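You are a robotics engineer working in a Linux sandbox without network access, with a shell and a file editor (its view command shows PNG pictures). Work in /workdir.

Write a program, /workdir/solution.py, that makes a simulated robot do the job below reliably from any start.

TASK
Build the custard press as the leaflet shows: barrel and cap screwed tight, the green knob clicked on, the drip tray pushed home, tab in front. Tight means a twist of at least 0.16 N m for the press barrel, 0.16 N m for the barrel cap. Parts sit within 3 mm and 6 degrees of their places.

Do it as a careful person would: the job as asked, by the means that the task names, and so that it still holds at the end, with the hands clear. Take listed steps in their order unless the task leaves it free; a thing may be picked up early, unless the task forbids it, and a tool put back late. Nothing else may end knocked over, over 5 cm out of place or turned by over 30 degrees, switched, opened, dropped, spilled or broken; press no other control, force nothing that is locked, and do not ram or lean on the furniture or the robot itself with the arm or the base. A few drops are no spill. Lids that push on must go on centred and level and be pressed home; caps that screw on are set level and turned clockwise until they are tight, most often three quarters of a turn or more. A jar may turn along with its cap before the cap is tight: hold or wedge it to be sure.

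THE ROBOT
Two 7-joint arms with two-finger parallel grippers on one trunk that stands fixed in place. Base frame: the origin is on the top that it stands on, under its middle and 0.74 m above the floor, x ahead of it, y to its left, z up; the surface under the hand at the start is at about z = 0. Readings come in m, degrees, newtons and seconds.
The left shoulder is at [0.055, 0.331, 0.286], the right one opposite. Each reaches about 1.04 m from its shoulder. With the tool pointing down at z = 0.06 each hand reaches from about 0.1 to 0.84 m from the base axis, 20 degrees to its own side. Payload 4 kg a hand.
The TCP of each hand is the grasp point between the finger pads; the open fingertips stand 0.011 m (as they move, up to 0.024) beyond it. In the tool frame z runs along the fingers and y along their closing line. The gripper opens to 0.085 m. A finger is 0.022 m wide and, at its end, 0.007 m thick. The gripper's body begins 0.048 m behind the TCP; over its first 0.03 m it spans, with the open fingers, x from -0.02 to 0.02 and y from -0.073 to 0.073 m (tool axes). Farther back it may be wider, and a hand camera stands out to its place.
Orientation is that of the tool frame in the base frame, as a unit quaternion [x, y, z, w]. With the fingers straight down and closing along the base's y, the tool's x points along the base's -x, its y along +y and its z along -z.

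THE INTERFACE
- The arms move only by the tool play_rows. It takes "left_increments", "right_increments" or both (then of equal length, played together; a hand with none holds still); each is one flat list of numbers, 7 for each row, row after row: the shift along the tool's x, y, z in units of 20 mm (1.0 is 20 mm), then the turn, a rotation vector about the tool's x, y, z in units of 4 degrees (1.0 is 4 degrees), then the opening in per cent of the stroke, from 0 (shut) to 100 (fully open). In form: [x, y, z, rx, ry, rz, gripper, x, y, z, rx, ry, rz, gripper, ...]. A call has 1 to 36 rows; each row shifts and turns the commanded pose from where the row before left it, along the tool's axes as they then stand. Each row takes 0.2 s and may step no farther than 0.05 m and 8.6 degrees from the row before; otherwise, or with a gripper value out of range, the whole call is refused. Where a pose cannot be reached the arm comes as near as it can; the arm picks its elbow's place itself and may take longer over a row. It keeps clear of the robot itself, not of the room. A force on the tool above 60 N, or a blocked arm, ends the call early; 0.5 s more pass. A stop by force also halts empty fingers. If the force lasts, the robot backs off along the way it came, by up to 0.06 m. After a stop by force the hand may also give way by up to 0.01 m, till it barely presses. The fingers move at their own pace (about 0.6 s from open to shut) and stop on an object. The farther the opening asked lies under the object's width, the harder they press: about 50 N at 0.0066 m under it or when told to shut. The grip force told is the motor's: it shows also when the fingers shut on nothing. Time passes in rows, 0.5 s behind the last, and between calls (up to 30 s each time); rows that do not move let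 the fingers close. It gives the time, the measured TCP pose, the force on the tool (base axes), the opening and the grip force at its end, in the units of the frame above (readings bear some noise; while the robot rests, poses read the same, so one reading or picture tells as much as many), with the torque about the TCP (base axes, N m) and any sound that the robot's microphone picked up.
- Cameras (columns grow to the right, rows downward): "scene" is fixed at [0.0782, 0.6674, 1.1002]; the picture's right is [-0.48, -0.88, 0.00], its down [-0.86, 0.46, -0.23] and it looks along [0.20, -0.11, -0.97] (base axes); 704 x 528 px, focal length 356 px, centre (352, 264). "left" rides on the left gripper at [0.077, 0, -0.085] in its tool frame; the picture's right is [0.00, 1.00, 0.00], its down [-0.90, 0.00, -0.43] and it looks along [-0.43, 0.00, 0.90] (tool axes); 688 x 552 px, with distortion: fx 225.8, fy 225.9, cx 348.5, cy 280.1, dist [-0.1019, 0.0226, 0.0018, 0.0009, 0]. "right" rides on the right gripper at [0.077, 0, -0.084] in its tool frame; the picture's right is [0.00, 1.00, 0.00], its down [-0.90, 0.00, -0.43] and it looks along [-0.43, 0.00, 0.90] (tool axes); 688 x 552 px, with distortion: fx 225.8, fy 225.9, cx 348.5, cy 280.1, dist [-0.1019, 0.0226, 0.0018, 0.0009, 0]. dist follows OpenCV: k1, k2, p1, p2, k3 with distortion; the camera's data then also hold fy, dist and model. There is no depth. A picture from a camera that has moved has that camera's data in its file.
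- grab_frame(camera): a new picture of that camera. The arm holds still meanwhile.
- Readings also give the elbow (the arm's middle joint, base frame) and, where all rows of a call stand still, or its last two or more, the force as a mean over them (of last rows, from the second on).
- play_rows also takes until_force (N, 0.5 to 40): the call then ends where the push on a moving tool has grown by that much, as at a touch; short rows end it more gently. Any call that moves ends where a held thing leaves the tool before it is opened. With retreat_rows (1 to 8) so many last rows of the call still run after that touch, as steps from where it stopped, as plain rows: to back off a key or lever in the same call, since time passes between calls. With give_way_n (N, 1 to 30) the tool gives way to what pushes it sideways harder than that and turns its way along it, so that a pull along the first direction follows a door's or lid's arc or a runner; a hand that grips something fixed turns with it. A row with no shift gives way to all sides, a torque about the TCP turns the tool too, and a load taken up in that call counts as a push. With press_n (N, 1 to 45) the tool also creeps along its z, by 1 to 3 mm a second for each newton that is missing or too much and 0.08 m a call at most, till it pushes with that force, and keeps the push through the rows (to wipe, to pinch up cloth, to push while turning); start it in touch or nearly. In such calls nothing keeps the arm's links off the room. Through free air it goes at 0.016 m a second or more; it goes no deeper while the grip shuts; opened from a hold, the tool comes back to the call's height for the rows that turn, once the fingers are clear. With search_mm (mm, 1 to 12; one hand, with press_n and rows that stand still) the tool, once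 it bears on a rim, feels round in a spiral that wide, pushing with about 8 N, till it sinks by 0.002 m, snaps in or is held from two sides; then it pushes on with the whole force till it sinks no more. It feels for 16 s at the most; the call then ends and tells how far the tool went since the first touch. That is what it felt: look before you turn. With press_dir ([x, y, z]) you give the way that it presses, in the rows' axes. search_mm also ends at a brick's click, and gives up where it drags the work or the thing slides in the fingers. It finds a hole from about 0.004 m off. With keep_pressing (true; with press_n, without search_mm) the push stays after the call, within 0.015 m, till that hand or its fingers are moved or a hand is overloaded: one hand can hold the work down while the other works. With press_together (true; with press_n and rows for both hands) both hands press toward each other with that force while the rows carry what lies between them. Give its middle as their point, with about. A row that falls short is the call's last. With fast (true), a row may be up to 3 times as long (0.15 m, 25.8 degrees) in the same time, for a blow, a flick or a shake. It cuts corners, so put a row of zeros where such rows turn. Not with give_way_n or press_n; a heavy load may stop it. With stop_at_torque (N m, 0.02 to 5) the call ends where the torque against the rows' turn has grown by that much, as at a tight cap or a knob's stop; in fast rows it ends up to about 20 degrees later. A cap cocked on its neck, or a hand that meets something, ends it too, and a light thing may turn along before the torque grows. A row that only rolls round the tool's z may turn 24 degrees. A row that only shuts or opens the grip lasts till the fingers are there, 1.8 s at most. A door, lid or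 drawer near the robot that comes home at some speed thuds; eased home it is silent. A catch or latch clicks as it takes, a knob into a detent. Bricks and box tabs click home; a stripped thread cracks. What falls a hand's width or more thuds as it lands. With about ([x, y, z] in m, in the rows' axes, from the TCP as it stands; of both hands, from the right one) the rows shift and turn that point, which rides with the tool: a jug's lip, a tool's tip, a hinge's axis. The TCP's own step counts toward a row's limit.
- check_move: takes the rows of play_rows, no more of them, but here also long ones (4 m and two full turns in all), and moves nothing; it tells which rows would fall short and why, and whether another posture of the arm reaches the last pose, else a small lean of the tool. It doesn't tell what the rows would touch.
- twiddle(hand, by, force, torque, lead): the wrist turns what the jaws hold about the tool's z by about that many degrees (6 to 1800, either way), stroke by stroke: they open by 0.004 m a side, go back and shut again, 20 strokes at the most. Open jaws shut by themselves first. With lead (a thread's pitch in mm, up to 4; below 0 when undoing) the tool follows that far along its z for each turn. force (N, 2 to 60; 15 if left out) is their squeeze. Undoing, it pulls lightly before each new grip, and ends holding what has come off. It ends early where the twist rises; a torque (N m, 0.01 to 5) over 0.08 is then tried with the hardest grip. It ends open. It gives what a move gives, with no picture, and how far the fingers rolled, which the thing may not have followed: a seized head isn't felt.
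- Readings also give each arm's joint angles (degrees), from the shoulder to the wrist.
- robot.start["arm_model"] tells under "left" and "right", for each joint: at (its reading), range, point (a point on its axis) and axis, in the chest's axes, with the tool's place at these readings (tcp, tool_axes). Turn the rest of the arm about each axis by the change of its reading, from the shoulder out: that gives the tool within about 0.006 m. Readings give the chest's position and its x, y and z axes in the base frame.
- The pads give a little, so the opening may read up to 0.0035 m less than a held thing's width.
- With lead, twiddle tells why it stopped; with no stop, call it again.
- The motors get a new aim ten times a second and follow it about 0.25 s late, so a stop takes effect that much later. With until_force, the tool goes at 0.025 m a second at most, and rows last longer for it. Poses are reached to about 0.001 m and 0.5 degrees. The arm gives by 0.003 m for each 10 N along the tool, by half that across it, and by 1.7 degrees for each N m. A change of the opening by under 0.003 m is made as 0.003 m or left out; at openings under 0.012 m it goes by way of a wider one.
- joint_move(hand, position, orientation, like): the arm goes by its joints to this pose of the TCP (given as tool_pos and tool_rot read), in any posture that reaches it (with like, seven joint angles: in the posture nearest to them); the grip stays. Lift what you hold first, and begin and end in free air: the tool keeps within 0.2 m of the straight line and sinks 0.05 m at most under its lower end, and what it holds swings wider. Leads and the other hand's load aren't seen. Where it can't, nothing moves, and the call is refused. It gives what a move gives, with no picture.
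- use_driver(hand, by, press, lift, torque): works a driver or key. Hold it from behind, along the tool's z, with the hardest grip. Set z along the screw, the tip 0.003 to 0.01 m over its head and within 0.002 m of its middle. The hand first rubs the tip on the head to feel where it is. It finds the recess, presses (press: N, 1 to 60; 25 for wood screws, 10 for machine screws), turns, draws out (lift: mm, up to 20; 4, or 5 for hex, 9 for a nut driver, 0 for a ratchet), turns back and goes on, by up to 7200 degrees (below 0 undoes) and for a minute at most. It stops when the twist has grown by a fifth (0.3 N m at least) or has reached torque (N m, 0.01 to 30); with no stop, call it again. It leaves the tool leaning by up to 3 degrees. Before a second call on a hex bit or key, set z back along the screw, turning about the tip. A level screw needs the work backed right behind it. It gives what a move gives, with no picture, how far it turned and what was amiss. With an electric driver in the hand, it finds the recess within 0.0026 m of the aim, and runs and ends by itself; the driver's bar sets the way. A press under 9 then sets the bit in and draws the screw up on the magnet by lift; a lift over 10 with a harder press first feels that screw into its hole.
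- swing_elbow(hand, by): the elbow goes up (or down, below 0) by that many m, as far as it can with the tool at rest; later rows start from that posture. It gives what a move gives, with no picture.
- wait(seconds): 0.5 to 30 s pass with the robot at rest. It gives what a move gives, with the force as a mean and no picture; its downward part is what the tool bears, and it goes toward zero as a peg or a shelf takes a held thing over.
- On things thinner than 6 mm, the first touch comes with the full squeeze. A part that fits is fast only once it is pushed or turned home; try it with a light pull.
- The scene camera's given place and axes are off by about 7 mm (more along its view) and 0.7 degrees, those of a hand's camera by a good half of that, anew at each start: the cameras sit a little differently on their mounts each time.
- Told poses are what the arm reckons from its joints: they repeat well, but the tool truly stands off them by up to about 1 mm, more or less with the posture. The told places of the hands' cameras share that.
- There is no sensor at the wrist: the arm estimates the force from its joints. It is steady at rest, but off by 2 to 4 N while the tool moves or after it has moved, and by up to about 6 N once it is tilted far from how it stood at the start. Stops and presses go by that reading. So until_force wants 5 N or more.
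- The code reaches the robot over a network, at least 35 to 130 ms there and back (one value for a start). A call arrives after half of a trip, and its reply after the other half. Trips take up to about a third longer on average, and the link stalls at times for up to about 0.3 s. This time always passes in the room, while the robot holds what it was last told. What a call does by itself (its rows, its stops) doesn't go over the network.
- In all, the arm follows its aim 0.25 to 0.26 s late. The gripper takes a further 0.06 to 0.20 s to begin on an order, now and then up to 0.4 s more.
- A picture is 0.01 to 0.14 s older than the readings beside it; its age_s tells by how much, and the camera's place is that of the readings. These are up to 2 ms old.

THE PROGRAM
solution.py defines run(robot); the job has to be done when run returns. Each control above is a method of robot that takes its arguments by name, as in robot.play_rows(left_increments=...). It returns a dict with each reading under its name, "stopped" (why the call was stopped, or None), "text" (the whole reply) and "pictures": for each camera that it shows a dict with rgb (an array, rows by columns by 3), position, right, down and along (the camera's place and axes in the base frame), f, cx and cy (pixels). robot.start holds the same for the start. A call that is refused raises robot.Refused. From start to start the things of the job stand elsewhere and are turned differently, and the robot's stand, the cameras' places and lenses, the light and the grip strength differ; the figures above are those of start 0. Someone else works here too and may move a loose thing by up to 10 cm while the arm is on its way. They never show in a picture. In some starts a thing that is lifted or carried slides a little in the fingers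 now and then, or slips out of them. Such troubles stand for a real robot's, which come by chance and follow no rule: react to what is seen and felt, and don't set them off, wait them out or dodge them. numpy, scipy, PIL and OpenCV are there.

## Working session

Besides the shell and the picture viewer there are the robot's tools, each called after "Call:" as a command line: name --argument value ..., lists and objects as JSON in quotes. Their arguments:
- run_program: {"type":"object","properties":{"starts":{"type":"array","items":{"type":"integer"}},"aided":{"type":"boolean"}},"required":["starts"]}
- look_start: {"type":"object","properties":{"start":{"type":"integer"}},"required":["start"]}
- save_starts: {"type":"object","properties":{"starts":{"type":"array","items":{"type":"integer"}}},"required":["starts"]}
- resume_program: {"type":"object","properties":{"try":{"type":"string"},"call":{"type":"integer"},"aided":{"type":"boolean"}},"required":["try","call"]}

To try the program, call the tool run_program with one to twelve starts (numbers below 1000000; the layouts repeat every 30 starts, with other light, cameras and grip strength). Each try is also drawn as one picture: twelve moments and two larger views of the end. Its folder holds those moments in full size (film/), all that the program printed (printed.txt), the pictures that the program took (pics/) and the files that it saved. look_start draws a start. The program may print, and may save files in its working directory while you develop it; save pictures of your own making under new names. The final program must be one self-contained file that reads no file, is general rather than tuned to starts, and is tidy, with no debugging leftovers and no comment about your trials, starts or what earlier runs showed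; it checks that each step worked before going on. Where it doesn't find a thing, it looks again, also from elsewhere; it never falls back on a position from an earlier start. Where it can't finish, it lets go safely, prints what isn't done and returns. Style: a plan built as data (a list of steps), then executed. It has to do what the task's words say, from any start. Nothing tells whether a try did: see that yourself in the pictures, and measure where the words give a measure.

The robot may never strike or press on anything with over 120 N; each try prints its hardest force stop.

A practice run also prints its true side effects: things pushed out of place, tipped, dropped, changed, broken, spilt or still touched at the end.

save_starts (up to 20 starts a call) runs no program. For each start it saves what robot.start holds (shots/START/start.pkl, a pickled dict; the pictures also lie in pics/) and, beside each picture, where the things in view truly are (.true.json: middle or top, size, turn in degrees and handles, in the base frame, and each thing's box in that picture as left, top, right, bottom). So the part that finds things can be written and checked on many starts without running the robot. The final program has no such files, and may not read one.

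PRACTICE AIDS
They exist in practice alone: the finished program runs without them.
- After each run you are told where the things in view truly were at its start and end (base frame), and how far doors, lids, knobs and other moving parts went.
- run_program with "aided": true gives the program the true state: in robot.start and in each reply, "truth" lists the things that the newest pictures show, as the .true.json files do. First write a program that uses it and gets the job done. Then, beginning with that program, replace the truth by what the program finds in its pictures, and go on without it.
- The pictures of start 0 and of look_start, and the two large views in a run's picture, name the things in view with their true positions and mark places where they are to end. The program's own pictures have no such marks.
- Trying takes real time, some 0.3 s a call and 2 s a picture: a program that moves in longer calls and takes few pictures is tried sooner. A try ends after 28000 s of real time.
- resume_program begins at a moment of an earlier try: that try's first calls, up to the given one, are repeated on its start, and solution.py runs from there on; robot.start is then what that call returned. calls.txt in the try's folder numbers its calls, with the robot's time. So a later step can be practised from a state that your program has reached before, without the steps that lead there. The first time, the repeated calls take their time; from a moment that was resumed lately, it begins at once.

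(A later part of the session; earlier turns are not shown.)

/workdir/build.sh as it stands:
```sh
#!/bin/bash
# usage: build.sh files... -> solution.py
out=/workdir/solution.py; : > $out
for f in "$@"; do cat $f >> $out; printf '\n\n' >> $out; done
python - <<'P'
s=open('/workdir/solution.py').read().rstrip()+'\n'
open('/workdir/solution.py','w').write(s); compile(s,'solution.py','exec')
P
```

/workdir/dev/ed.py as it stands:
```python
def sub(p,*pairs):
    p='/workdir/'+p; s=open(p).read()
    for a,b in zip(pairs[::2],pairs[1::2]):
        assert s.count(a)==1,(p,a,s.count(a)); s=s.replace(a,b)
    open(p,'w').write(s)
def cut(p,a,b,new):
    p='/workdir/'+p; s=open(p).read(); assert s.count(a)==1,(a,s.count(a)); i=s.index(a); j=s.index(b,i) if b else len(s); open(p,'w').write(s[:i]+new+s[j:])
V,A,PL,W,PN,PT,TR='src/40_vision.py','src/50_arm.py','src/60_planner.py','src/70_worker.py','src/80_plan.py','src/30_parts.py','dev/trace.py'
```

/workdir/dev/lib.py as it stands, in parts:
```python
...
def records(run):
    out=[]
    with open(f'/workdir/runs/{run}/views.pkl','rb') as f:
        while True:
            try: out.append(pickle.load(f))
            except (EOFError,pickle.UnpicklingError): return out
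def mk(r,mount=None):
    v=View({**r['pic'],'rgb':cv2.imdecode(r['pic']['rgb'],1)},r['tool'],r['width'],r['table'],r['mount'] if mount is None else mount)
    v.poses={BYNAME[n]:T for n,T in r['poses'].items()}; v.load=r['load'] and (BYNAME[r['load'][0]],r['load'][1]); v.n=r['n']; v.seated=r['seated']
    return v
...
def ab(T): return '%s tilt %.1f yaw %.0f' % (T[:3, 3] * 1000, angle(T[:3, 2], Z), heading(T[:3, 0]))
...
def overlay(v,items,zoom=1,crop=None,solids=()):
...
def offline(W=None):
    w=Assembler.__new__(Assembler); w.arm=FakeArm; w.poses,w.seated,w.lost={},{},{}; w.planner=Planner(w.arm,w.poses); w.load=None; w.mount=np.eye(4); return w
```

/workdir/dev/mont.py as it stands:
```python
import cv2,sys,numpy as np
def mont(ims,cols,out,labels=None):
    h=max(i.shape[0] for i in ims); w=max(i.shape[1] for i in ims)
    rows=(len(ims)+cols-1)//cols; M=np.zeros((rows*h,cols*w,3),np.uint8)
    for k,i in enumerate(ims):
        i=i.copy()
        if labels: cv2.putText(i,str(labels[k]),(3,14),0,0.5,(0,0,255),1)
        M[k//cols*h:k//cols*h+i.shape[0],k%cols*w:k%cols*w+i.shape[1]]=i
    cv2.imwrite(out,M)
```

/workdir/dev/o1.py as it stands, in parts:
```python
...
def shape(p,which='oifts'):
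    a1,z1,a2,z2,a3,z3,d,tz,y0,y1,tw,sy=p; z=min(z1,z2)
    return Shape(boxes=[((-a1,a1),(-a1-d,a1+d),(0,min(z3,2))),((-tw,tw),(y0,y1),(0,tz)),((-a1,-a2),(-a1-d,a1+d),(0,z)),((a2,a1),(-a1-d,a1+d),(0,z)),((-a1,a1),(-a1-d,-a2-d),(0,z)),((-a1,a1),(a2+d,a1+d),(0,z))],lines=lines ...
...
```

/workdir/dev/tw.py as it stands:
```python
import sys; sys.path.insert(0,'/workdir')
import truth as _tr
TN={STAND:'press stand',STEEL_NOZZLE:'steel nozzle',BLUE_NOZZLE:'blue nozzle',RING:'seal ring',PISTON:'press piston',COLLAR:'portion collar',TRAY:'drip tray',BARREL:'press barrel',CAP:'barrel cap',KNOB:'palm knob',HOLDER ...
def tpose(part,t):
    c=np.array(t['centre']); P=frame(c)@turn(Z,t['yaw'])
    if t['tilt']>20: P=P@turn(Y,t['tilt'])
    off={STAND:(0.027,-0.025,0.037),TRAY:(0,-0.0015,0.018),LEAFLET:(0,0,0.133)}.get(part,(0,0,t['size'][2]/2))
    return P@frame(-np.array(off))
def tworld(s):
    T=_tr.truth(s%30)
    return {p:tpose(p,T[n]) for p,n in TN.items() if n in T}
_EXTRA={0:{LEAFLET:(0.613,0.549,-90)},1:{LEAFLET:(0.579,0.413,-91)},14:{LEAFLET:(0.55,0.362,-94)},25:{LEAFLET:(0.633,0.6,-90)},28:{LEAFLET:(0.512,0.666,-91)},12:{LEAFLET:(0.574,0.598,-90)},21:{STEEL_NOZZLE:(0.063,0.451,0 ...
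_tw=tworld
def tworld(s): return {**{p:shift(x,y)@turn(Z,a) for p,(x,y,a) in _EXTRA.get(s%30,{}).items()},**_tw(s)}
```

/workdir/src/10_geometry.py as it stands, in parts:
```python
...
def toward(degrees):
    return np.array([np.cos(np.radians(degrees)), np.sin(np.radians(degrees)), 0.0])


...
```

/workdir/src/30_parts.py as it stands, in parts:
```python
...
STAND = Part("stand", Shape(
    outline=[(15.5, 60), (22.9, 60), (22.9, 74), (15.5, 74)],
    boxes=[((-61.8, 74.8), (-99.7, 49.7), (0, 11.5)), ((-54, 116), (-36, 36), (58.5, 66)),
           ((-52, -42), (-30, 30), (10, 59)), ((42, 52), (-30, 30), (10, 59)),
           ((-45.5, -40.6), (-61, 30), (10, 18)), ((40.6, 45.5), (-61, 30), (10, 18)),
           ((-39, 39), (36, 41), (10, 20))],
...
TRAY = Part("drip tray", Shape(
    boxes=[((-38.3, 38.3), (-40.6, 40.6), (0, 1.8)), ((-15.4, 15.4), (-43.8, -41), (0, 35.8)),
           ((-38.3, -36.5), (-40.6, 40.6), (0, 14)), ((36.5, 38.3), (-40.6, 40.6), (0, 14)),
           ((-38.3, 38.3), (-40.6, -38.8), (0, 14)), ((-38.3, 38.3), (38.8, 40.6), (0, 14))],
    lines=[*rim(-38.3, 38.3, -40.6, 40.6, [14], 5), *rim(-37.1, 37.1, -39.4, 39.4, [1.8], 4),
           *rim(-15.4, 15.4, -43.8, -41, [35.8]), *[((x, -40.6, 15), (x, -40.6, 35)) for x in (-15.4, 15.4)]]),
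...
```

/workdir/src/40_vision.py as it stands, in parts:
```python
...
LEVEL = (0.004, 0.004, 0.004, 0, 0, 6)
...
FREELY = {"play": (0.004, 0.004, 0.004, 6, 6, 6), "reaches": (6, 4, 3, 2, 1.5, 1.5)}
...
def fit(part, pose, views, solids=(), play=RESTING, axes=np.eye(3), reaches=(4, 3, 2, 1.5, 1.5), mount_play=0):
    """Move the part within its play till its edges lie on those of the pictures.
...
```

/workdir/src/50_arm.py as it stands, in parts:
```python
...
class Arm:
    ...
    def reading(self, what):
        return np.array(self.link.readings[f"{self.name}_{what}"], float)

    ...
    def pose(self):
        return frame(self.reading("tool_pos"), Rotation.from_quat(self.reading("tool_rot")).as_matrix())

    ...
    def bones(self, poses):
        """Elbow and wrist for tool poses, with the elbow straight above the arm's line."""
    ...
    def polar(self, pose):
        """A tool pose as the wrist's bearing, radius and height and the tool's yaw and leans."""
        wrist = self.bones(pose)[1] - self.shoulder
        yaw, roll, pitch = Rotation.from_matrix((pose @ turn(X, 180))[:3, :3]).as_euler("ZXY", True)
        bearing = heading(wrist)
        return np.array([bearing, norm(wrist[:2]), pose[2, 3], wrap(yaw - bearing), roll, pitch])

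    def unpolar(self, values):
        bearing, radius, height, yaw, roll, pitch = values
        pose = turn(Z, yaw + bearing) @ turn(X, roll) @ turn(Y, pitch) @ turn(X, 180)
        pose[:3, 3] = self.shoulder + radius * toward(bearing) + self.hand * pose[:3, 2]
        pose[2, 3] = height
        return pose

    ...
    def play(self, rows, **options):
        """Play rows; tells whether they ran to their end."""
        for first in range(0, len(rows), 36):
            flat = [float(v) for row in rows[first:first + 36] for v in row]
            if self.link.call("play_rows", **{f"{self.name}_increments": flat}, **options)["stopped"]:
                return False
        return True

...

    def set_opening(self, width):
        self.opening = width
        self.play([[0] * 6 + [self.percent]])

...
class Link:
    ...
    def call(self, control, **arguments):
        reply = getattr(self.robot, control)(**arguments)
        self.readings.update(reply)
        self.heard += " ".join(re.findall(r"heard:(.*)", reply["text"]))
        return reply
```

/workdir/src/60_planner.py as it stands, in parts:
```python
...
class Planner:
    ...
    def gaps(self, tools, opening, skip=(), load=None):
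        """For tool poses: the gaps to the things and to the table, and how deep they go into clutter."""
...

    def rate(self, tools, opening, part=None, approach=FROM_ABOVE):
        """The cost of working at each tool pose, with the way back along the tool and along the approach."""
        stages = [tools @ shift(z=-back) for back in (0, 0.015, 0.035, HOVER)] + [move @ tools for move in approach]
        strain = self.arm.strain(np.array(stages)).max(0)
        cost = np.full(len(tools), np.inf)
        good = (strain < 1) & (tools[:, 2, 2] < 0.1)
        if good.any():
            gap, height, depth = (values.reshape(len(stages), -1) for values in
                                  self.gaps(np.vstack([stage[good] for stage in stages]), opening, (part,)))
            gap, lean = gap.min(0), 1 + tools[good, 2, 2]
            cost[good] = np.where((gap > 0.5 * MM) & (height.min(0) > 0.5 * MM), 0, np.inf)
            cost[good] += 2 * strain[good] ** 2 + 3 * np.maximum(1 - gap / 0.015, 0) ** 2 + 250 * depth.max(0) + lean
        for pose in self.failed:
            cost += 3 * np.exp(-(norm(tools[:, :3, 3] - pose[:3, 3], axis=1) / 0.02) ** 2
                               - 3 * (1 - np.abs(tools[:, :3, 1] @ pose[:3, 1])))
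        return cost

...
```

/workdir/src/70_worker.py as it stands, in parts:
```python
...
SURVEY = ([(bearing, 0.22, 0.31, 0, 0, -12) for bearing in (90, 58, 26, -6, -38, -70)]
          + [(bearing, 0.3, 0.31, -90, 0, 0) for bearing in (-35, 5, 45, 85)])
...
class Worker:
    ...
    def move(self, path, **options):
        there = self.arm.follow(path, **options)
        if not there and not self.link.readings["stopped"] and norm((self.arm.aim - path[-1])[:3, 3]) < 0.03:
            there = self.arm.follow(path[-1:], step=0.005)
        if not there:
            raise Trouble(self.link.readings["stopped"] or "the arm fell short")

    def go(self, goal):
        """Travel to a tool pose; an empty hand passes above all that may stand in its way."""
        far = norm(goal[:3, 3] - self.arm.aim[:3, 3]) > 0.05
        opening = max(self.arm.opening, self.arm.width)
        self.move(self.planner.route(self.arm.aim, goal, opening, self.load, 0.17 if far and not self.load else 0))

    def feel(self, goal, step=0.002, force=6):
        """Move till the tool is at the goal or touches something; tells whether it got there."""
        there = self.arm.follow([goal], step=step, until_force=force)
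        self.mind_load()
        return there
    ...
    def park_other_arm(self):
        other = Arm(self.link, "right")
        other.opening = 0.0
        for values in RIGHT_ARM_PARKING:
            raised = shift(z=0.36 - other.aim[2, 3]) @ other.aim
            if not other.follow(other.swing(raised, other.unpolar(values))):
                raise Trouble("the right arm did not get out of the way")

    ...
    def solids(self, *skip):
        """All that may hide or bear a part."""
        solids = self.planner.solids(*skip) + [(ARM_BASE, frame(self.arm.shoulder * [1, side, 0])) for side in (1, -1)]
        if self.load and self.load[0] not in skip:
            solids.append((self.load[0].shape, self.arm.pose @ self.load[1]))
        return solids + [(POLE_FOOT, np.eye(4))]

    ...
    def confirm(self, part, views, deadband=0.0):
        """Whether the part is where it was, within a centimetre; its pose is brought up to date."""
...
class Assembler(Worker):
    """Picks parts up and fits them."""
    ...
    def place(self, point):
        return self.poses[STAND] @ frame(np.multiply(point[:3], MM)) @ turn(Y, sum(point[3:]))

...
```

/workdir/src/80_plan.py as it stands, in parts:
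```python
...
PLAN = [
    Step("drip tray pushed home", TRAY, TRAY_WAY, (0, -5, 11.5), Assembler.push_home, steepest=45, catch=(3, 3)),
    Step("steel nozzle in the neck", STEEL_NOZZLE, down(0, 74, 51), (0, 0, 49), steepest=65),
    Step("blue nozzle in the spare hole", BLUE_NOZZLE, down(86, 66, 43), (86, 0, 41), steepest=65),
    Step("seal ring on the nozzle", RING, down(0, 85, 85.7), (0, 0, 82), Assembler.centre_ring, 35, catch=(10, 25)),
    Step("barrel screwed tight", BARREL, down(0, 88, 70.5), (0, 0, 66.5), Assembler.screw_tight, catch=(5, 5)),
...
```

```bash
cd /workdir && for r in 18 27; do echo == $r; awk 'NR%6==0' runs/023_start$r/joints.txt | cut -c1-72 | sed -e 's/play_rows//' | head -60; done; head -14 runs/023_start21/joints.txt | cut -c1-80
```

```text
== 18
9  [ 12 -12   5 117   2  62  -2] [342.5 299.4 310.3] w 85.1 F [
21  [-26  -3  57 108   2  74  88] [ 86.4 627.6 311.5] w 85.1 F 
32  [ 64   6 -16 128   2  46  99] [111.8  72.3 176.8] w 85.1 F 
44  [ 11  38  39 126 -25  63  20] [237.  346.4  93.7] w 19.5 F 
52  [  7  44  33 133 -33  52  26] [206.7 330.   42.2] w 4.0 F [
60  [ 12  37  38 101 -24  87   6] [357.4 338.3 172.9] w 12.8 F 
70  [ 35  32  29 139  -9  22  59] [286.1 335.6  44.4] w 47.2 F 
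79  [ 41  30  32 129  -8  35  55] [327.3 304.7  69.4] w 32.0 F 
86  [ 43  35  29 124 -10  36  51] [347.9 270.2  55.1] w 44.8 F 
93  [ 38  19  28 128 -15  36  60] [360.5 246.3 116.6] w 0.0 F [
104  [-23  59  58  90 -60  95  -8] [414.5 592.1  86.6] w 62.7 F
112  [-19  60  56  94 -61  91  -7] [423.3 561.2  66.1] w 46.4 F
121  [ 95  38  76 134 -47  24  -8] [393.5 182.  123.4] w 46.4 F
129  [ 21  45  38  76 -28  68  99] [622.4 319.8 148.6] w 85.1 F
139  [ 30  59  52  80 -49  64  30] [626.5 297.2  45.3] w 63.2 F
149  [ 60  21  32 125 -19  38 104] [327.3 138.4 118.8] w 46.4 F
155  [ 55  25  27 128 -23  31 107] [327.3 141.1  88.3] w 60.0 F
165  [ 13  25  50 124 -29  43 116] [363.2 471.  122.1] w 57.9 F
173  [  4  32  39 128 -39  32 125] [363.7 469.9  62.7] w 41.3 F
183  [ 48  27  33 118 -22  41 108] [399.9 183.1 109.7] w 41.3 F
189  [ 48  29  34 119 -25  39 106] [399.3 182.7  97.4] w 70.1 F
195  [ 50  25  36 117 -21  44 102] [399.5 182.7 127.6] w 60.5 F
201  [ 63  36  58 120 -43  48  35] [400.5 183.7  97.1] w 46.7 F
210  [107  18  37 118 -14  48 118] [132.8  -8.4 164.2] w 85.1 F
219  [106  20  27 139 -23  24 132] [85.5 73.9 81.1] w 64.3 F [ 
229  [ 76  39  83 114 -43  67   2] [400.9 182.4 173.8] w 48.0 F
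235 twiddle [-14  31 -53 113  32  52 101] [401.  184.5 146.9] w 70.7 F [
244  [ 59  39 -40  88   8  73 -58] [ 42.9 -93.2 186.3] w 84.8 F
253  [ 66  25 -23 117  15  41 -99] [ 99.2 -32.1 120.1] w 26.4 F
261  [  70   24  -24  117   14   42 -102] [ 75.  -32.5 127.8] w
271  [ 66  25 -23 117  15  41 -98] [100.2 -33.  121. ] w 26.4 F
281  [ -4  10 -25  99  -1  70  78] [402.9 193.5 292.8] w 9.9 F 
288  [ -2  16 -25 110   2  55  76] [402.1 195.4 209.9] w 9.9 F 
297  [ -1  12   8 115  -2  53 -30] [397.9 371.2 199.9] w 85.1 F
306  [  2  41  -1 108   2  31  -4] [496.1 311.   23.9] w 75.2 F
316  [  2  15 -27 105   8  62  77] [400.7 184.5 238.3] w 58.9 F
322  [  2  15 -27 104   8  62  78] [399.4 181.6 240.7] w 74.9 F
330  [  3  20 -26 111  11  52  74] [400.2 183.6 180.1] w 58.9 F
338  [ -4  22 -20  91   2  88 -16] [386.8 256.3 271. ] w 84.8 F
349  [ 43  36 -27 140  33  26 -40] [138.1 163.5  29.2] w 40.3 F
358  [ -8  19 -55 107  31  66  70] [399.5 182.9 243.4] w 23.2 F
365  [ -4  24 -51 112  36  60  64] [398.9 182.4 194.3] w 36.0 F
375  [ -3  41 -18  91  15  51 -21] [560.2 255.6  99.1] w 58.4 F
383  [ -3  46 -17  93  18  43 -22] [561.5 257.1  39.9] w 41.9 F
393  [-21  19 -56 102  16  68  69] [399.4 185.7 259.3] w 41.9 F
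399  [-21  18 -56  99  14  72  71] [400.  185.8 282.6] w 55.2 F
== 27
9  [ 81 -25  49 118  26  70 -34] [343.3 300.3 311.1] w 85.2 F [
21  [ 26 -41  65 108  37  92  38] [ 86.7 628.2 311.8] w 85.2 F 
32  [144   6  71 131  -8  47 112] [104.6  75.6 178.1] w 85.2 F 
44  [ 34  63  82 128 -40  84  59] [223.6 351.   93.8] w 18.7 F 
52  [ 32  68  75 136 -49  76  65] [189.  339.3  42.9] w 4.0 F [
62  [ 31  68  79 121 -55  98  37] [305.  296.9  68.8] w 4.3 F [
68  [ 31  69  78 121 -55  98  36] [305.9 296.6  64.5] w 4.0 F [
75  [ 32  67  76 136 -48  76  65] [188.6 339.8  47.4] w 4.0 F [
83  [ 34  63  82 128 -40  84  59] [221.7 353.2  91.5] w 18.7 F 
91  [ 32  68  75 136 -49  76  64] [189.8 339.1  42.1] w 4.0 F [
101  [ 33  68  78 118 -55  98  36] [318.5 294.1  68. ] w 4.0 F 
107  [ 32  68  76 118 -55  96  36] [317.  298.3  59.8] w 4.0 F 
114  [ 31  67  74 136 -49  75  63] [190.  338.8  42.3] w 4.0 F 
123  [ 32  62  81 128 -40  83  57] [222.8 353.6  91.7] w 19.2 F
131  [ 32  63  79 136 -44  78  61] [189.1 337.8  72.9] w 4.0 F 
140  [ 33  67  76 115 -54  97  35] [325.9 295.4  67.5] w 4.0 F 
146  [ 62  31  80 140 -46  44 105] [304.1 309.5 105.5] w 0.0 F 
154  [ 86   7 106 134 -36  50 103] [343.5 276.7 201.6] w 85.2 F
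164  [ 60  43  69 137 -63  46 108] [338.1 265.8  56.1] w 0.0 F 
172  [ 84  12 107 134 -40  54 108] [342.4 275.5 202.8] w 84.8 F
182  [ 61  36 133 118 -34  81  54] [317.6 454.1 311.3] w 84.8 F
194  [ 74   4 126 107  -2  74  97] [273.8 541.8 312.5] w 84.8 F
206  [152 -24 132 133  32  35   8] [339.5 265.5 106. ] w 0.0 F 
214  [ 88 -22  80 134   9  39  47] [344.9 276.3 203.5] w 84.8 F
225  [ 79 -86 115  92  21  65  86] [388.6 559.7  31.2] w 62.8 F
235  [ 164  -26  136  121   28   43 -104] [385.  211.6 126. ] w
241  [ 164  -32  134  124   39   39 -114] [383.4 211.3  93.5] w
251  [159 -64  97 106  66  76  -1] [459.2 146.8 103.4] w 63.1 F
259  [161 -69 102 109  73  73  -5] [458.8 146.3  46.5] w 46.4 F
269  [158 -47  97 129  56  61 -53] [315.9 156.7 116.6] w 46.4 F
276  [123 -27  92 136  11  42 -98] [245.3 183.1 168.9] w 85.2 F
287  [104 -46 111 136  67  47 -43] [317.2 456.1  62. ] w 58.0 F
297  [154 -52  89 122  62  81  30] [385.5 211.8 149.2] w 53.2 F
307  [ 50 -25  50 118  26  70 -35] [316.6 455.8 311. ] w 85.2 F
319  [ 57 -27  74 108  26  82  56] [273.2 542.5 311.5] w 85.2 F
330  [118 -31 138 136  47  28 -69] [317.8 456.5  63.7] w 58.0 F
339  [147 -48  97 121  54  65  15] [384.5 208.2 134.6] w 41.3 F
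348  [ 91 -55  86 131  57  68  43] [315.9 461.4 126. ] w 54.4 F
358  [110 -37 124 136  59  36 -33] [318.2 454.8  62.7] w 57.1 F
367  [146 -51  98 123  58  62  23] [382.7 208.  113.7] w 38.9 F
374  [147 -51  99 124  59  62  22] [382.  207.9 109.8] w 51.6 F
380  [150 -51 103 124  60  60  17] [383.4 208.5  97.6] w 70.8 F
386  [159 -35 126 124  43  43 -54] [383.3 207.9  97. ] w 70.1 F
392  [144 -20 110 120  24  55 -47] [354.5 208.3 194.7] w 85.2 F
401  [131   2  53 133  -2  46  63] [ 96.5  91.7 176.1] w 85.2 F
411  [122  24  47 140 -38  29  47] [78.2 74.8 81.4] w 64.0 F [-
421  [ 66  22  60 118 -24  54  99] [383.2 209.  173.6] w 47.5 F
427 twiddle [ -9  23 -38 117  19  46  44] [382.8 210.  148.1] w 70.8 F [
436  [ 34  34 -21  87  13  62 -78] [401.  -30.1 178.8] w 85.2 F
445  [ 20  34 -25 102  18  49 -53] [415.4  63.  121.7] w 26.4 F
455  [-20  11 -48 102   9  71  72] [381.9 208.7 288. ] w 10.0 F
461  [-20  12 -49 104  10  68  70] [382.5 208.5 269.7] w 22.3 F
472  [ -4  39 -18  99  16  44 -22] [525.1 262.7  84.1] w 74.8 F
480  [ -3  42 -17 101  17  40 -22] [524.7 262.2  53.8] w 58.8 F
489  [-21  16 -51 108  13  62  67] [382.2 209.3 237.4] w 58.8 F
495  [-27  12 -51 105  10  68  73] [387.9 236.7 270.3] w 85.2 F
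506  [ 42  40 -41 132  60  29 -32] [155.5  42.2  29.3] w 39.6 F
515  [-38  31 -87 104  32  77  45] [381.6 210.1 271. ] w 24.0 F
523  [-33  35 -80 113  38  66  40] [382.5 209.1 198.7] w 24.0 F
532  [-53  32 -32 107   0  56 -57] [401.7 435.1 141.5] w 85.2 F
1 play_rows [   7   10   40   98   -6   75 -146] [390.  491.  309.6] w 85.2 F [-
2 play_rows [   7   10   40   98   -6   75 -146] [390.  491.1 309.7] w 85.2 F [-
3 play_rows [-10 -28  50 118  29  72 -39] [ 59.9 613.8 309.8] w 85.2 F [ 0.2  1.
5 play_rows [  9 -22  46 118  22  67 -28] [211.5 570.4 310.2] w 85.2 F [-0.3  0.
7 play_rows [ 25 -17  38 118  15  64 -19] [316.3 454.5 310.3] w 85.2 F [0.5 0.5 
9 play_rows [ 38 -13  24 118   8  63 -10] [343.5 299.7 310.4] w 85.2 F [-0.8  0.
11 play_rows [ 52 -12  11 117   3  63  -4] [284.8 153.8 310.3] w 85.2 F [-0.4 -0
13 play_rows [ 68 -11  -2 117   0  62   1] [158.1  62.  310.8] w 85.2 F [-0.5 -0
15 play_rows [ 58  -1  23 107   0  74  90] [306.9 157.9 311. ] w 85.2 F [ 0.4 -0
17 play_rows [ 36  -2  41 107   1  74  89] [359.6 356.2 311.2] w 85.2 F [ 1.1 -1
19 play_rows [ 21  -4  63 108   4  74  86] [273.3 541.3 311.5] w 85.2 F [ 0.7  0
21 play_rows [  1 -12  76 108  12  75  76] [ 87.4 628.1 311.3] w 85.2 F [-0.2  0
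23 play_rows [ 48  16  50 126 -18  45  14] [363.7 289.8 155. ] w 85.2 F [ 0.   0
25 play_rows [ 59  12  26 130  22  43  70] [342.2 252.2 164.1] w 85.2 F [-0.5 -0
```

```bash
cd /workdir && cat > dev/x1.py <<'E'
def run(robot):
    w = Assembler(robot); a = w.arm; w.park_other_arm()
    class NoC:
        def depth(s, c, r): return np.zeros(c.shape[:-2])
    w.planner.clutter = NoC()
    def show(tag):
        r = w.link.readings
        print(tag, np.round(r['left_joint angles']).astype(int), np.round(a.pose[:3, 3] * 1000), 'elbow off', np.round((r['left_elbow'] - a.bones(a.pose)[0]) * 1000), 't %.1f' % r['time'], r['stopped'] or '')
    def jm():
        elbow, wrist = a.bones(a.pose); b, _, _, yaw, _, _ = a.polar(a.pose); j = a.reading('joint angles')
        lean = np.degrees(np.arctan2((elbow - a.shoulder) @ toward(b), (elbow - a.shoulder)[2]))
        like = [-b, lean, 0, j[3], 0, j[5], -yaw]
        w.link.call('joint_move', hand='left', position=[float(v) for v in a.aim[:3, 3]], orientation=[float(v) for v in Rotation.from_matrix(a.aim[:3, :3]).as_quat()], like=[float(v) for v in like])
        show('   jm ' + str(np.round(like).astype(int)))
    def sw():
        r = w.link.call('swing_elbow', hand='left', by=0.3); show('   sw'); print('     ', [l for l in r['text'].split('\n') if l and not l.startswith(('left_', 'right_', 'chest', 'time', 'left joints'))])
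    show('start')
    for v in SURVEY: w.go(a.unpolar(v))
    show('survey'); sw()
    w.go(a.unpolar((0, 0.26, 0.3, 0, 0, 0))); show('near'); sw()
    w.go(a.unpolar((-20, 0.42, 0.2, 0, 0, 0))); show('far'); sw(); sw()
    for v in SURVEY: w.go(a.unpolar(v))
    show('survey'); jm()
    w.go(a.unpolar((20, 0.35, 0.25, 60, 30, 0))); show('lean'); jm()
    w.go(a.unpolar((-30, 0.3, 0.25, -60, -35, 10))); show('lean'); sw(); jm()
    w.go(a.unpolar((-30, 0.3, 0.2, -60, -35, 10))); show('down')
    w.go(a.unpolar((40, 0.4, 0.2, 0, 0, 0))); show('on')
E
./build.sh src/[1-8]0*.py dev/x1.py
```

```text
(no output)
```

Call:
run_program --starts '[27]'

```text
start 27: the program ran to its end; ended at 90 s after 36 calls; force stops 0; side effects: none; picture: runs/024_start27/film.png
truly, at the start (base frame, m): press stand middle [0.336, 0.217, 0.037], turned -134.0 degrees; steel nozzle middle [0.399, 0.54, 0.016], turned 9.0 degrees; blue nozzle middle [0.458, 0.147, 0.018], turned -132.0 degrees; seal ring middle [0.317, 0.457, 0.046], turned 14.0 degrees; press piston middle [0.415, 0.063, 0.062], turned -13.0 degrees; portion collar middle [0.155, 0.043, 0.01], turned -98.0 degrees; drip tray middle [0.196, 0.3, 0.018], turned -160.0 degrees; press barrel middle [0.078, 0.078, 0.048], turned 56.0 degrees; barrel cap middle [0.525, 0.263, 0.009], turned 55.0 degrees; palm knob middle [0.482, 0.426, 0.016], turned 54.0 degrees; custard press leaflet middle [0.541, -0.053, 0.133], turned -135.0 degrees; nozzle holder middle [0.316, 0.457, 0.023], turned -166.0 degrees; fried spring roll middle [0.591, 0.668, 0.012], turned -51.0 degrees; small cracker sandwich middle [0.672, 0.587, 0.011], turned -130.0 degrees; custard pot middle [0.739, 0.52, 0.015],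 turned -135.0 degrees
truly, at the end (base frame, m): press stand middle [0.336, 0.217, 0.037], turned -134.0 degrees; steel nozzle middle [0.399, 0.54, 0.016], turned 9.0 degrees; blue nozzle middle [0.458, 0.147, 0.018], turned -132.0 degrees; seal ring middle [0.317, 0.457, 0.046], turned 14.0 degrees; press piston middle [0.415, 0.063, 0.062], turned -13.0 degrees; portion collar middle [0.155, 0.043, 0.01], turned -98.0 degrees; drip tray middle [0.196, 0.3, 0.018], turned -160.0 degrees; press barrel middle [0.078, 0.078, 0.048], turned 56.0 degrees; barrel cap middle [0.525, 0.263, 0.009], turned 55.0 degrees; palm knob middle [0.482, 0.426, 0.016], turned 54.0 degrees; nozzle holder middle [0.316, 0.457, 0.023], turned -166.0 degrees; fried spring roll middle [0.591, 0.668, 0.012], turned -51.0 degrees; brown egg middle [-0.072, -0.233, 0.036], turned 45.0 degrees; brown egg middle [-0.12, -0.281, 0.036], turned 45.0 degrees; brown egg middle [-0.12, -0.185, 0.036], turned 45.0 degrees; brown egg middle [-0.168, -0.233, 0.036], turned 45.0 degrees
truly, parts that move: pink snack box right inner wall turns from 90 (shut) to 0 (open) degrees: 0 at the start, 0 to 0 on the way, 0 at the end; pink snack box right wall top turns from 90 (shut) to 0 (open) degrees: 0 at the start, 0 to 0 on the way, 0 at the end
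start [  32   13   66  100  -12   74 -144] [396. 458. 300.] elbow off [ 32. -65.  -8.] t 7.6 
survey [ 26 -41  65 108  36  92  38] [ 87. 628. 312.] elbow off [-240.  133.  -99.] t 31.8 
   sw [ -3  -9  74 108   9  75  80] [ 87. 628. 311.] elbow off [-58.  10.  -3.] t 34.2 
      ['left hand out of reach, approached as far as the arm can: row 1']
near [ 20  -6  18 113   2  73  -3] [321. 329. 301.] elbow off [ 1. 20. -1.] t 37.6 
   sw [ 20  -6  18 113   2  73  -2] [321. 330. 301.] elbow off [ 1. 20. -1.] t 38.5 
      ['left hand out of reach, approached as far as the arm can: row 1']
far [ 29  22  13 100  -6  59   6] [456. 185. 201.] elbow off [ -6. -19.  -1.] t 40.9 
   sw [ 29  22  13 100  -6  59   6] [456. 185. 202.] elbow off [ -7. -19.  -1.] t 41.7 
      ['left hand out of reach, approached as far as the arm can: row 1']
   sw [ 29  22  13 100  -6  59   6] [456. 186. 202.] elbow off [ -7. -19.  -1.] t 42.6 
      ['left hand out of reach, approached as far as the arm can: row 1']
survey [-26  -3  57 108   3  74  87] [ 88. 627. 312.] elbow off [-21.   3.  -1.] t 66.7 
   jm [-85  -1   0 108   0  74  90] [-69  -1  16 107   0  74  90] [ 86. 629. 310.] elbow off [-6.  0.  0.] t 70.2 
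lean [ -6  12  16 113  13  81 -62] [236. 476. 250.] elbow off [  6. -14.   0.] t 74.0 
   jm [-20  12   0 113   0  81 -60] [ -9  12  14 113  13  81 -62] [236. 477. 250.] elbow off [  4. -11.   0.] t 75.0 
lean [  8  10 -25 121  -6  85  62] [145. 233. 250.] elbow off [16. 27. -1.] t 81.0 
   sw [  8  10 -25 121  -6  85  62] [145. 233. 249.] elbow off [16. 27. -1.] t 81.9 
      ['left hand out of reach, approached as far as the arm can: row 1']
   jm [ 30   8   0 121   0  85  60] [ 26   8  -4 122  -7  85  66] [145. 234. 249.] elbow off [ 5.  9. -1.] t 83.7 
down [ 28  14  -2 127  -8  75  67] [145. 234. 200.] elbow off [4. 7. 0.] t 84.7 
on [ -9  22  42 106 -17  59  18] [366. 587. 200.] elbow off [ 53. -55. -10.] t 89.5
```

```bash
cd /workdir && cat > /tmp/e.py <<'E'
exec(open('/workdir/dev/ed.py').read())
sub(A,'''    def set_opening(self''','''    def raise_elbow(self):
        """Bring the elbow back up if it has drifted aside; tells whether it had."""
        drifted = self.bones(self.pose)[0][2] - self.reading("elbow")[2] > 0.025
        if drifted:
            self.link.call("swing_elbow", hand=self.name, by=0.4)
            self.aim = self.pose
        return drifted

    def untwist(self):
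        """Turn the upper arm back if it has wound round its own axis. This needs free air."""
        joints, (bearing, _, _, yaw, _, _) = self.reading("joint angles"), self.polar(self.aim)
        if abs(joints[2]) > 55:
            with contextlib.suppress(self.link.robot.Refused):
                self.link.call("joint_move", hand=self.name, position=self.aim[:3, 3].tolist(),
                               orientation=Rotation.from_matrix(self.aim[:3, :3]).as_quat().tolist(),
                               like=np.array([-bearing, 10, 0, joints[3], 0, joints[5], -yaw]).tolist())

    def set_opening(self''')
sub(W,'''0.17 if far and not self.load else 0))
''','''0.17 if far and not self.load else 0))
        if self.arm.raise_elbow():
            self.move([goal], step=0.005)
        if not self.load and self.planner.clearance(goal, opening) > 0.035:
            self.arm.untwist()
''')
sub(PL,'''    def rate(self''','''    def clearance(self, tool, opening):
        gap, height, depth = self.gaps(tool[None], opening)
        return min(gap[0], height[0] - 0.05) if depth[0] <= 0 else 0

    def rate(self''')
E
python /tmp/e.py; grep -h " check " runs/02[123]_*/log.txt | sed -e 's/.*check/check/' -e 's/MB.*//' -e 's/  */ /g' | sort | cut -c1-110; grep -n "check drip" runs/023_start27/log.txt | cut -c1-30
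```

```text
check barrel cap q 0.56 [ -0.2 0.2 150.6] tilt 0.0 q 0.56 [ -0.3 0. 150.6] tilt 0.8 
check barrel cap q 0.69 [ 0.7 -0.2 151.8] tilt 3.6
check barrel cap q 0.73 [ 0.5 -0.6 151. ] tilt 1.3
check barrel cap q 0.73 [ 0.8 0.3 150.8] tilt 0.0 q 0.73 [ 0.7 0.3 150.8] tilt 0.2 
check barrel cap q 0.74 [ -0.5 -0.3 151.5] tilt 0.0 q 0.76 [ -0.5 -0.1 151.4] tilt 1.3 
check barrel cap q 0.74 [ 0.5 -0.2 150.8] tilt 0.0 q 0.74 [ 0.4 -0.2 150.9] tilt 0.3 
check barrel q 0.42 [-0.5 0.2 66.4] tilt 0.0 q 0.42 [-0.8 0.7 67. ] tilt 0.6 
check barrel q 0.47 [-0.1 0.1 65.3] tilt 0.0 q 0.48 [-0.4 -0.1 65.8] tilt 0.7 
check barrel q 0.54 [-0. -0.2 64.9] tilt 0.0 q 0.54 [ 0.2 0.1 64.8] tilt 0.3 
check barrel q 0.59 [ 0.2 -0.3 65.3] tilt 0.2
check barrel q 0.64 [ 0.2 0.1 65.1] tilt 0.3
check barrel q 0.64 [-0.1 -0.3 64.9] tilt 0.0 q 0.61 [-0. -0.1 65.2] tilt 0.3 
check blue nozzle q 0.62 [85.3 -0.1 39.6] tilt 0.0 q 0.64 [85.4 -0.7 39.4] tilt 1.0 
check blue nozzle q 0.63 [85.1 0.5 40.7] tilt 0.0 q 0.63 [85.1 0.3 40.8] tilt 0.2 
check blue nozzle q 0.69 [86.3 -0.7 40.2] tilt 0.0 q 0.68 [86.4 -0.3 40.3] tilt 0.9 
check blue nozzle q 0.73 [86.2 -0.2 41. ] tilt 0.4
check blue nozzle q 0.75 [86.1 -0.1 41.3] tilt 0.4
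check blue nozzle q 0.76 [85.2 -0.8 40.7] tilt 0.0 q 0.76 [85.3 -0.8 40.7] tilt 0.2 
check collar q 0.44 [ 0.5 -0.4 167.9] tilt 0.0 q 0.50 [ -0.2 -1.6 168.2] tilt 3.4 
check collar q 0.60 [ -0.1 -0.8 168.8] tilt 1.2
check collar q 0.64 [ 0.6 0.3 168.1] tilt 0.0 q 0.63 [ 0.7 0.3 167.9] tilt 0.3 
check collar q 0.73 [ 0.3 -0.3 169.1] tilt 0.0 q 0.72 [ 0.4 -0.5 169.5] tilt 1.1 
check collar q 0.73 [ 0.9 -0.5 169.3] tilt 0.0 q 0.73 [ 0.4 -0.6 169.2] tilt 2.1 
check collar q 0.74 [ 0.3 0.1 169.5] tilt 1.1
check drip tray q 0.03 [-0. -3.3 11.1] tilt 0.0 q 0.04 [-0. -1.2 11. ] tilt 0.2 
check drip tray q 0.07 [ 0.8 -5.3 10.3] tilt 0.0 q 0.09 [ 0.8 -3. 8.5] tilt 4.6 
check drip tray q 0.30 [ 0.4 -7. 10.8] tilt 0.0 q 0.46 [-0.4 -7.9 9.3] tilt 5.0 
check drip tray q 0.32 [-1.5 -6.2 9.5] tilt 0.0 q 0.43 [-0.1 -5.2 11.1] tilt 1.3 
check drip tray q 0.45 [-0.2 -6.3 9. ] tilt 0.0 q 0.55 [-0.4 -7.6 9.1] tilt 4.4 
check drip tray q 0.47 [ 0.7 -5.7 10.2] tilt 0.0 q 0.61 [ 0.6 -6.5 10.5] tilt 3.2 
check drip tray q 0.49 [ 0.2 -5. 12.1] tilt 1.3
check drip tray q 0.49 [-0.2 -5.1 9.2] tilt 0.0 q 0.55 [ 0.2 -6.1 10.8] tilt 2.0 
check drip tray q 0.54 [ 0.9 -4.5 11.4] tilt 0.0 q 0.64 [ 0.1 -6.3 10.5] tilt 3.0 
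check drip tray q 0.54 [-0.9 -6. 10.5] tilt 1.9
check drip tray q 0.56 [-0.2 -4.8 9.6] tilt 0.0 q 0.59 [ 0.6 -6.5 7.9] tilt 2.9 
check knob q 0.62 [ 0.8 0.1 197.4] tilt 0.0 q 0.62 [ 0.8 -0. 197.4] tilt 0.3 
check knob q 0.72 [ -0.3 0.5 198.1] tilt 0.4
check knob q 0.72 [ 0.1 0.6 197.4] tilt 0.0 q 0.72 [ 0.2 0.5 197.4] tilt 0.3 
check knob q 0.73 [ 0.2 0.9 198.2] tilt 0.3
check knob q 0.78 [ 0.8 1. 197.4] tilt 0.0 q 0.78 [ 0.8 0.9 197.4] tilt 0.4 
check knob q 0.79 [ 0.3 -0.6 198. ] tilt 0.0 q 0.80 [ 0.4 -0.3 197.9] tilt 0.8 
check piston q 0.41 [ 0.2 0.5 89.4] tilt 0.0 q 0.48 [-0.8 -0. 85.9] tilt 0.7 
check piston q 0.43 [-1.1 -0.6 87.8] tilt 0.0 q 0.43 [ 0. -0.4 88. ] tilt 0.6 
check piston q 0.50 [ 0.2 -0. 88.9] tilt 0.0 q 0.56 [-1.6 0.1 85.5] tilt 1.0 
check piston q 0.59 [ 0. 0.3 87.8] tilt 0.3
check piston q 0.60 [-0.3 -0.4 88.3] tilt 0.5
check piston q 0.66 [ 0.4 -0.5 89.3] tilt 0.0 q 0.66 [ 0.5 -0.5 89.4] tilt 0.1 
check seal ring q 0.32 [ 0.5 0.9 81.9] tilt 14.2
check seal ring q 0.71 [ 0.7 0.1 80.6] tilt 0.0 q 0.73 [ 0.8 0.1 80.6] tilt 1.1 
check seal ring q 0.75 [ 0.9 0.5 81.2] tilt 2.2
check seal ring q 0.76 [ 0.4 0.9 81.6] tilt 0.0 q 0.77 [ 0.5 0.9 81.6] tilt 0.9 
check seal ring q 0.78 [ 0.6 -0. 81.5] tilt 0.0 q 0.79 [ 0.6 -0. 81.5] tilt 0.5 
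check seal ring q 0.78 [-0.6 -1. 81. ] tilt 0.0 q 0.79 [-0.6 -1.1 81. ] tilt 1.0 
check seal ring q 0.79 [ 0.5 0.3 81.7] tilt 0.9
check steel nozzle q 0.52 [ 0.7 -0.3 48.7] tilt 0.0 q 0.52 [ 0.6 -0. 48.8] tilt 0.4 
check steel nozzle q 0.71 [ 0.4 -0.2 49.1] tilt 0.2
check steel nozzle q 0.71 [ 0.5 0.4 48.5] tilt 0.0 q 0.71 [ 0.2 0.4 48.5] tilt 0.6 
check steel nozzle q 0.72 [-0.7 -0.3 49.1] tilt 0.0 q 0.72 [-0.5 -0.4 49.1] tilt 0.4 
check steel nozzle q 0.74 [-0.3 -0.4 49. ] tilt 0.2
check steel nozzle q 0.75 [-0.8 0. 48.7] tilt 0.0 q 0.74 [-0.6 0.3 48.7] tilt 0.7 
84:[155 p47 295s c76]   check 
91:[171 p52 327s c84]   check 
104:[215 p71 420s c121]   chec
```

```bash
cd /workdir && grep -o "p[0-9]* [0-9]*s c[0-9]*\] *check drip" runs/02[123]_*/log.txt | sed -e 's/ .*//' -e 's/runs.//' -e 's/.log.txt:p/ /' > /tmp/c.txt; cat > dev/t7.py <<'E'
exec(open('/workdir/dev/lib.py').read())
ims=[];labs=[]
for l in open('/tmp/c.txt'):
    run,p=l.split(); p=int(p); R=records(run); vs=[mk(R[i]) for i in (p-2,p-1)]
    w=offline(); w.poses.update({q:T for q,T in vs[-1].poses.items() if q is not TRAY}); w.confirm(STAND,vs)
    seat=w.place(PLAN[0].seat); so=w.solids(TRAY); a=fit(TRAY,seat,vs,so,LEVEL); b=fit(TRAY,seat,vs,so,**FREELY)
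    t=R[p-1]['truth']; t=t.get('things',[]) if isinstance(t,dict) else t or []; T={x['name']:x for x in t}
    tr=ab(inv(tpose(STAND,T['press stand']))@tpose(TRAY,T['drip tray'])) if 'drip tray' in T and 'press stand' in T else ''
    print(run,p,*['q %.2f %s |'%(x.quality,ab(inv(w.poses[STAND])@x.pose)) for x in (a,b)],tr)
    for v in vs: ims.append(cv2.resize(overlay(v,[(TRAY,seat)],2,30,so),(230,230))); labs.append(run[-2:]+' %d'%p)
mont(ims,6,'/workdir/v/a.png',labs)
E
python dev/t7.py
```

```text
021_start0 47 q 0.59 [-1.2 -5.5 10.9] tilt 0.0 yaw 2 | q 0.61 [-0.9 -5.6 11.1] tilt 1.0 yaw 2 | 
021_start3 48 q 0.65 [-0.3 -5.2 11.6] tilt 0.0 yaw -0 | q 0.67 [ 0.3 -4.4 13.2] tilt 0.6 yaw -0 | 
022_start14 35 q 0.12 [ 0.2 -4.6 10.8] tilt 0.0 yaw -3 | q 0.24 [ 0.4 -3.6 10. ] tilt 0.8 yaw 0 | [  0.9 -93.   12. ] tilt 0.0 yaw 1
022_start14 58 q 0.59 [ 0.4 -4.9 11.5] tilt 0.0 yaw -0 | q 0.70 [ 0.3 -2.6 12.6] tilt 3.8 yaw 0 | [ 0.4 -5.8 12. ] tilt 0.0 yaw -0
022_start26 36 q 0.72 [-0.1 -5.3  9.9] tilt 0.0 yaw 0 | q 0.69 [-0.3 -2.8 12.9] tilt 4.3 yaw -0 | [ 0.7 -4.3 12. ] tilt 0.0 yaw -0
022_start9 25 q 0.73 [ 0.6 -4.6 12.4] tilt 0.0 yaw -0 | q 0.74 [ 0.4 -4.6 12.6] tilt 0.2 yaw -0 | [ 0.5 -5.4 12. ] tilt 0.0 yaw 0
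023_start14 34 q 0.23 [-0.  -3.2 10.9] tilt 0.0 yaw -0 | q 0.19 [-0.2 -2.2  8.1] tilt 3.6 yaw 0 | [ -3.5 -64.5  15. ] tilt 0.0 yaw 11
023_start18 35 q 0.73 [ 0.4 -5.5 10.7] tilt 0.0 yaw -0 | q 0.68 [-0.2 -5.  10.9] tilt 2.0 yaw -0 | [ 0.6 -5.3 12. ] tilt 0.0 yaw -0
023_start27 47 q 0.56 [ 0.9 -5.8 10.2] tilt 0.0 yaw -1 | q 0.52 [ 0.3 -7.  10.3] tilt 3.9 yaw -1 | [-0.2 -4.8 12. ] tilt 0.0 yaw 0
023_start27 52 q 0.65 [-0.4 -6.3  9.3] tilt 0.0 yaw 0 | q 0.63 [-0.1 -6.5 10.2] tilt 2.7 yaw -1 | [-0.2 -4.8 12. ] tilt 0.0 yaw 0
023_start27 71 q 0.48 [ 0.1 -5.7 10.5] tilt 0.0 yaw -0 | q 0.45 [-1.5 -4.1 12.5] tilt 0.8 yaw 2 | [-0.2 -4.8 12. ] tilt 0.0 yaw 0
```

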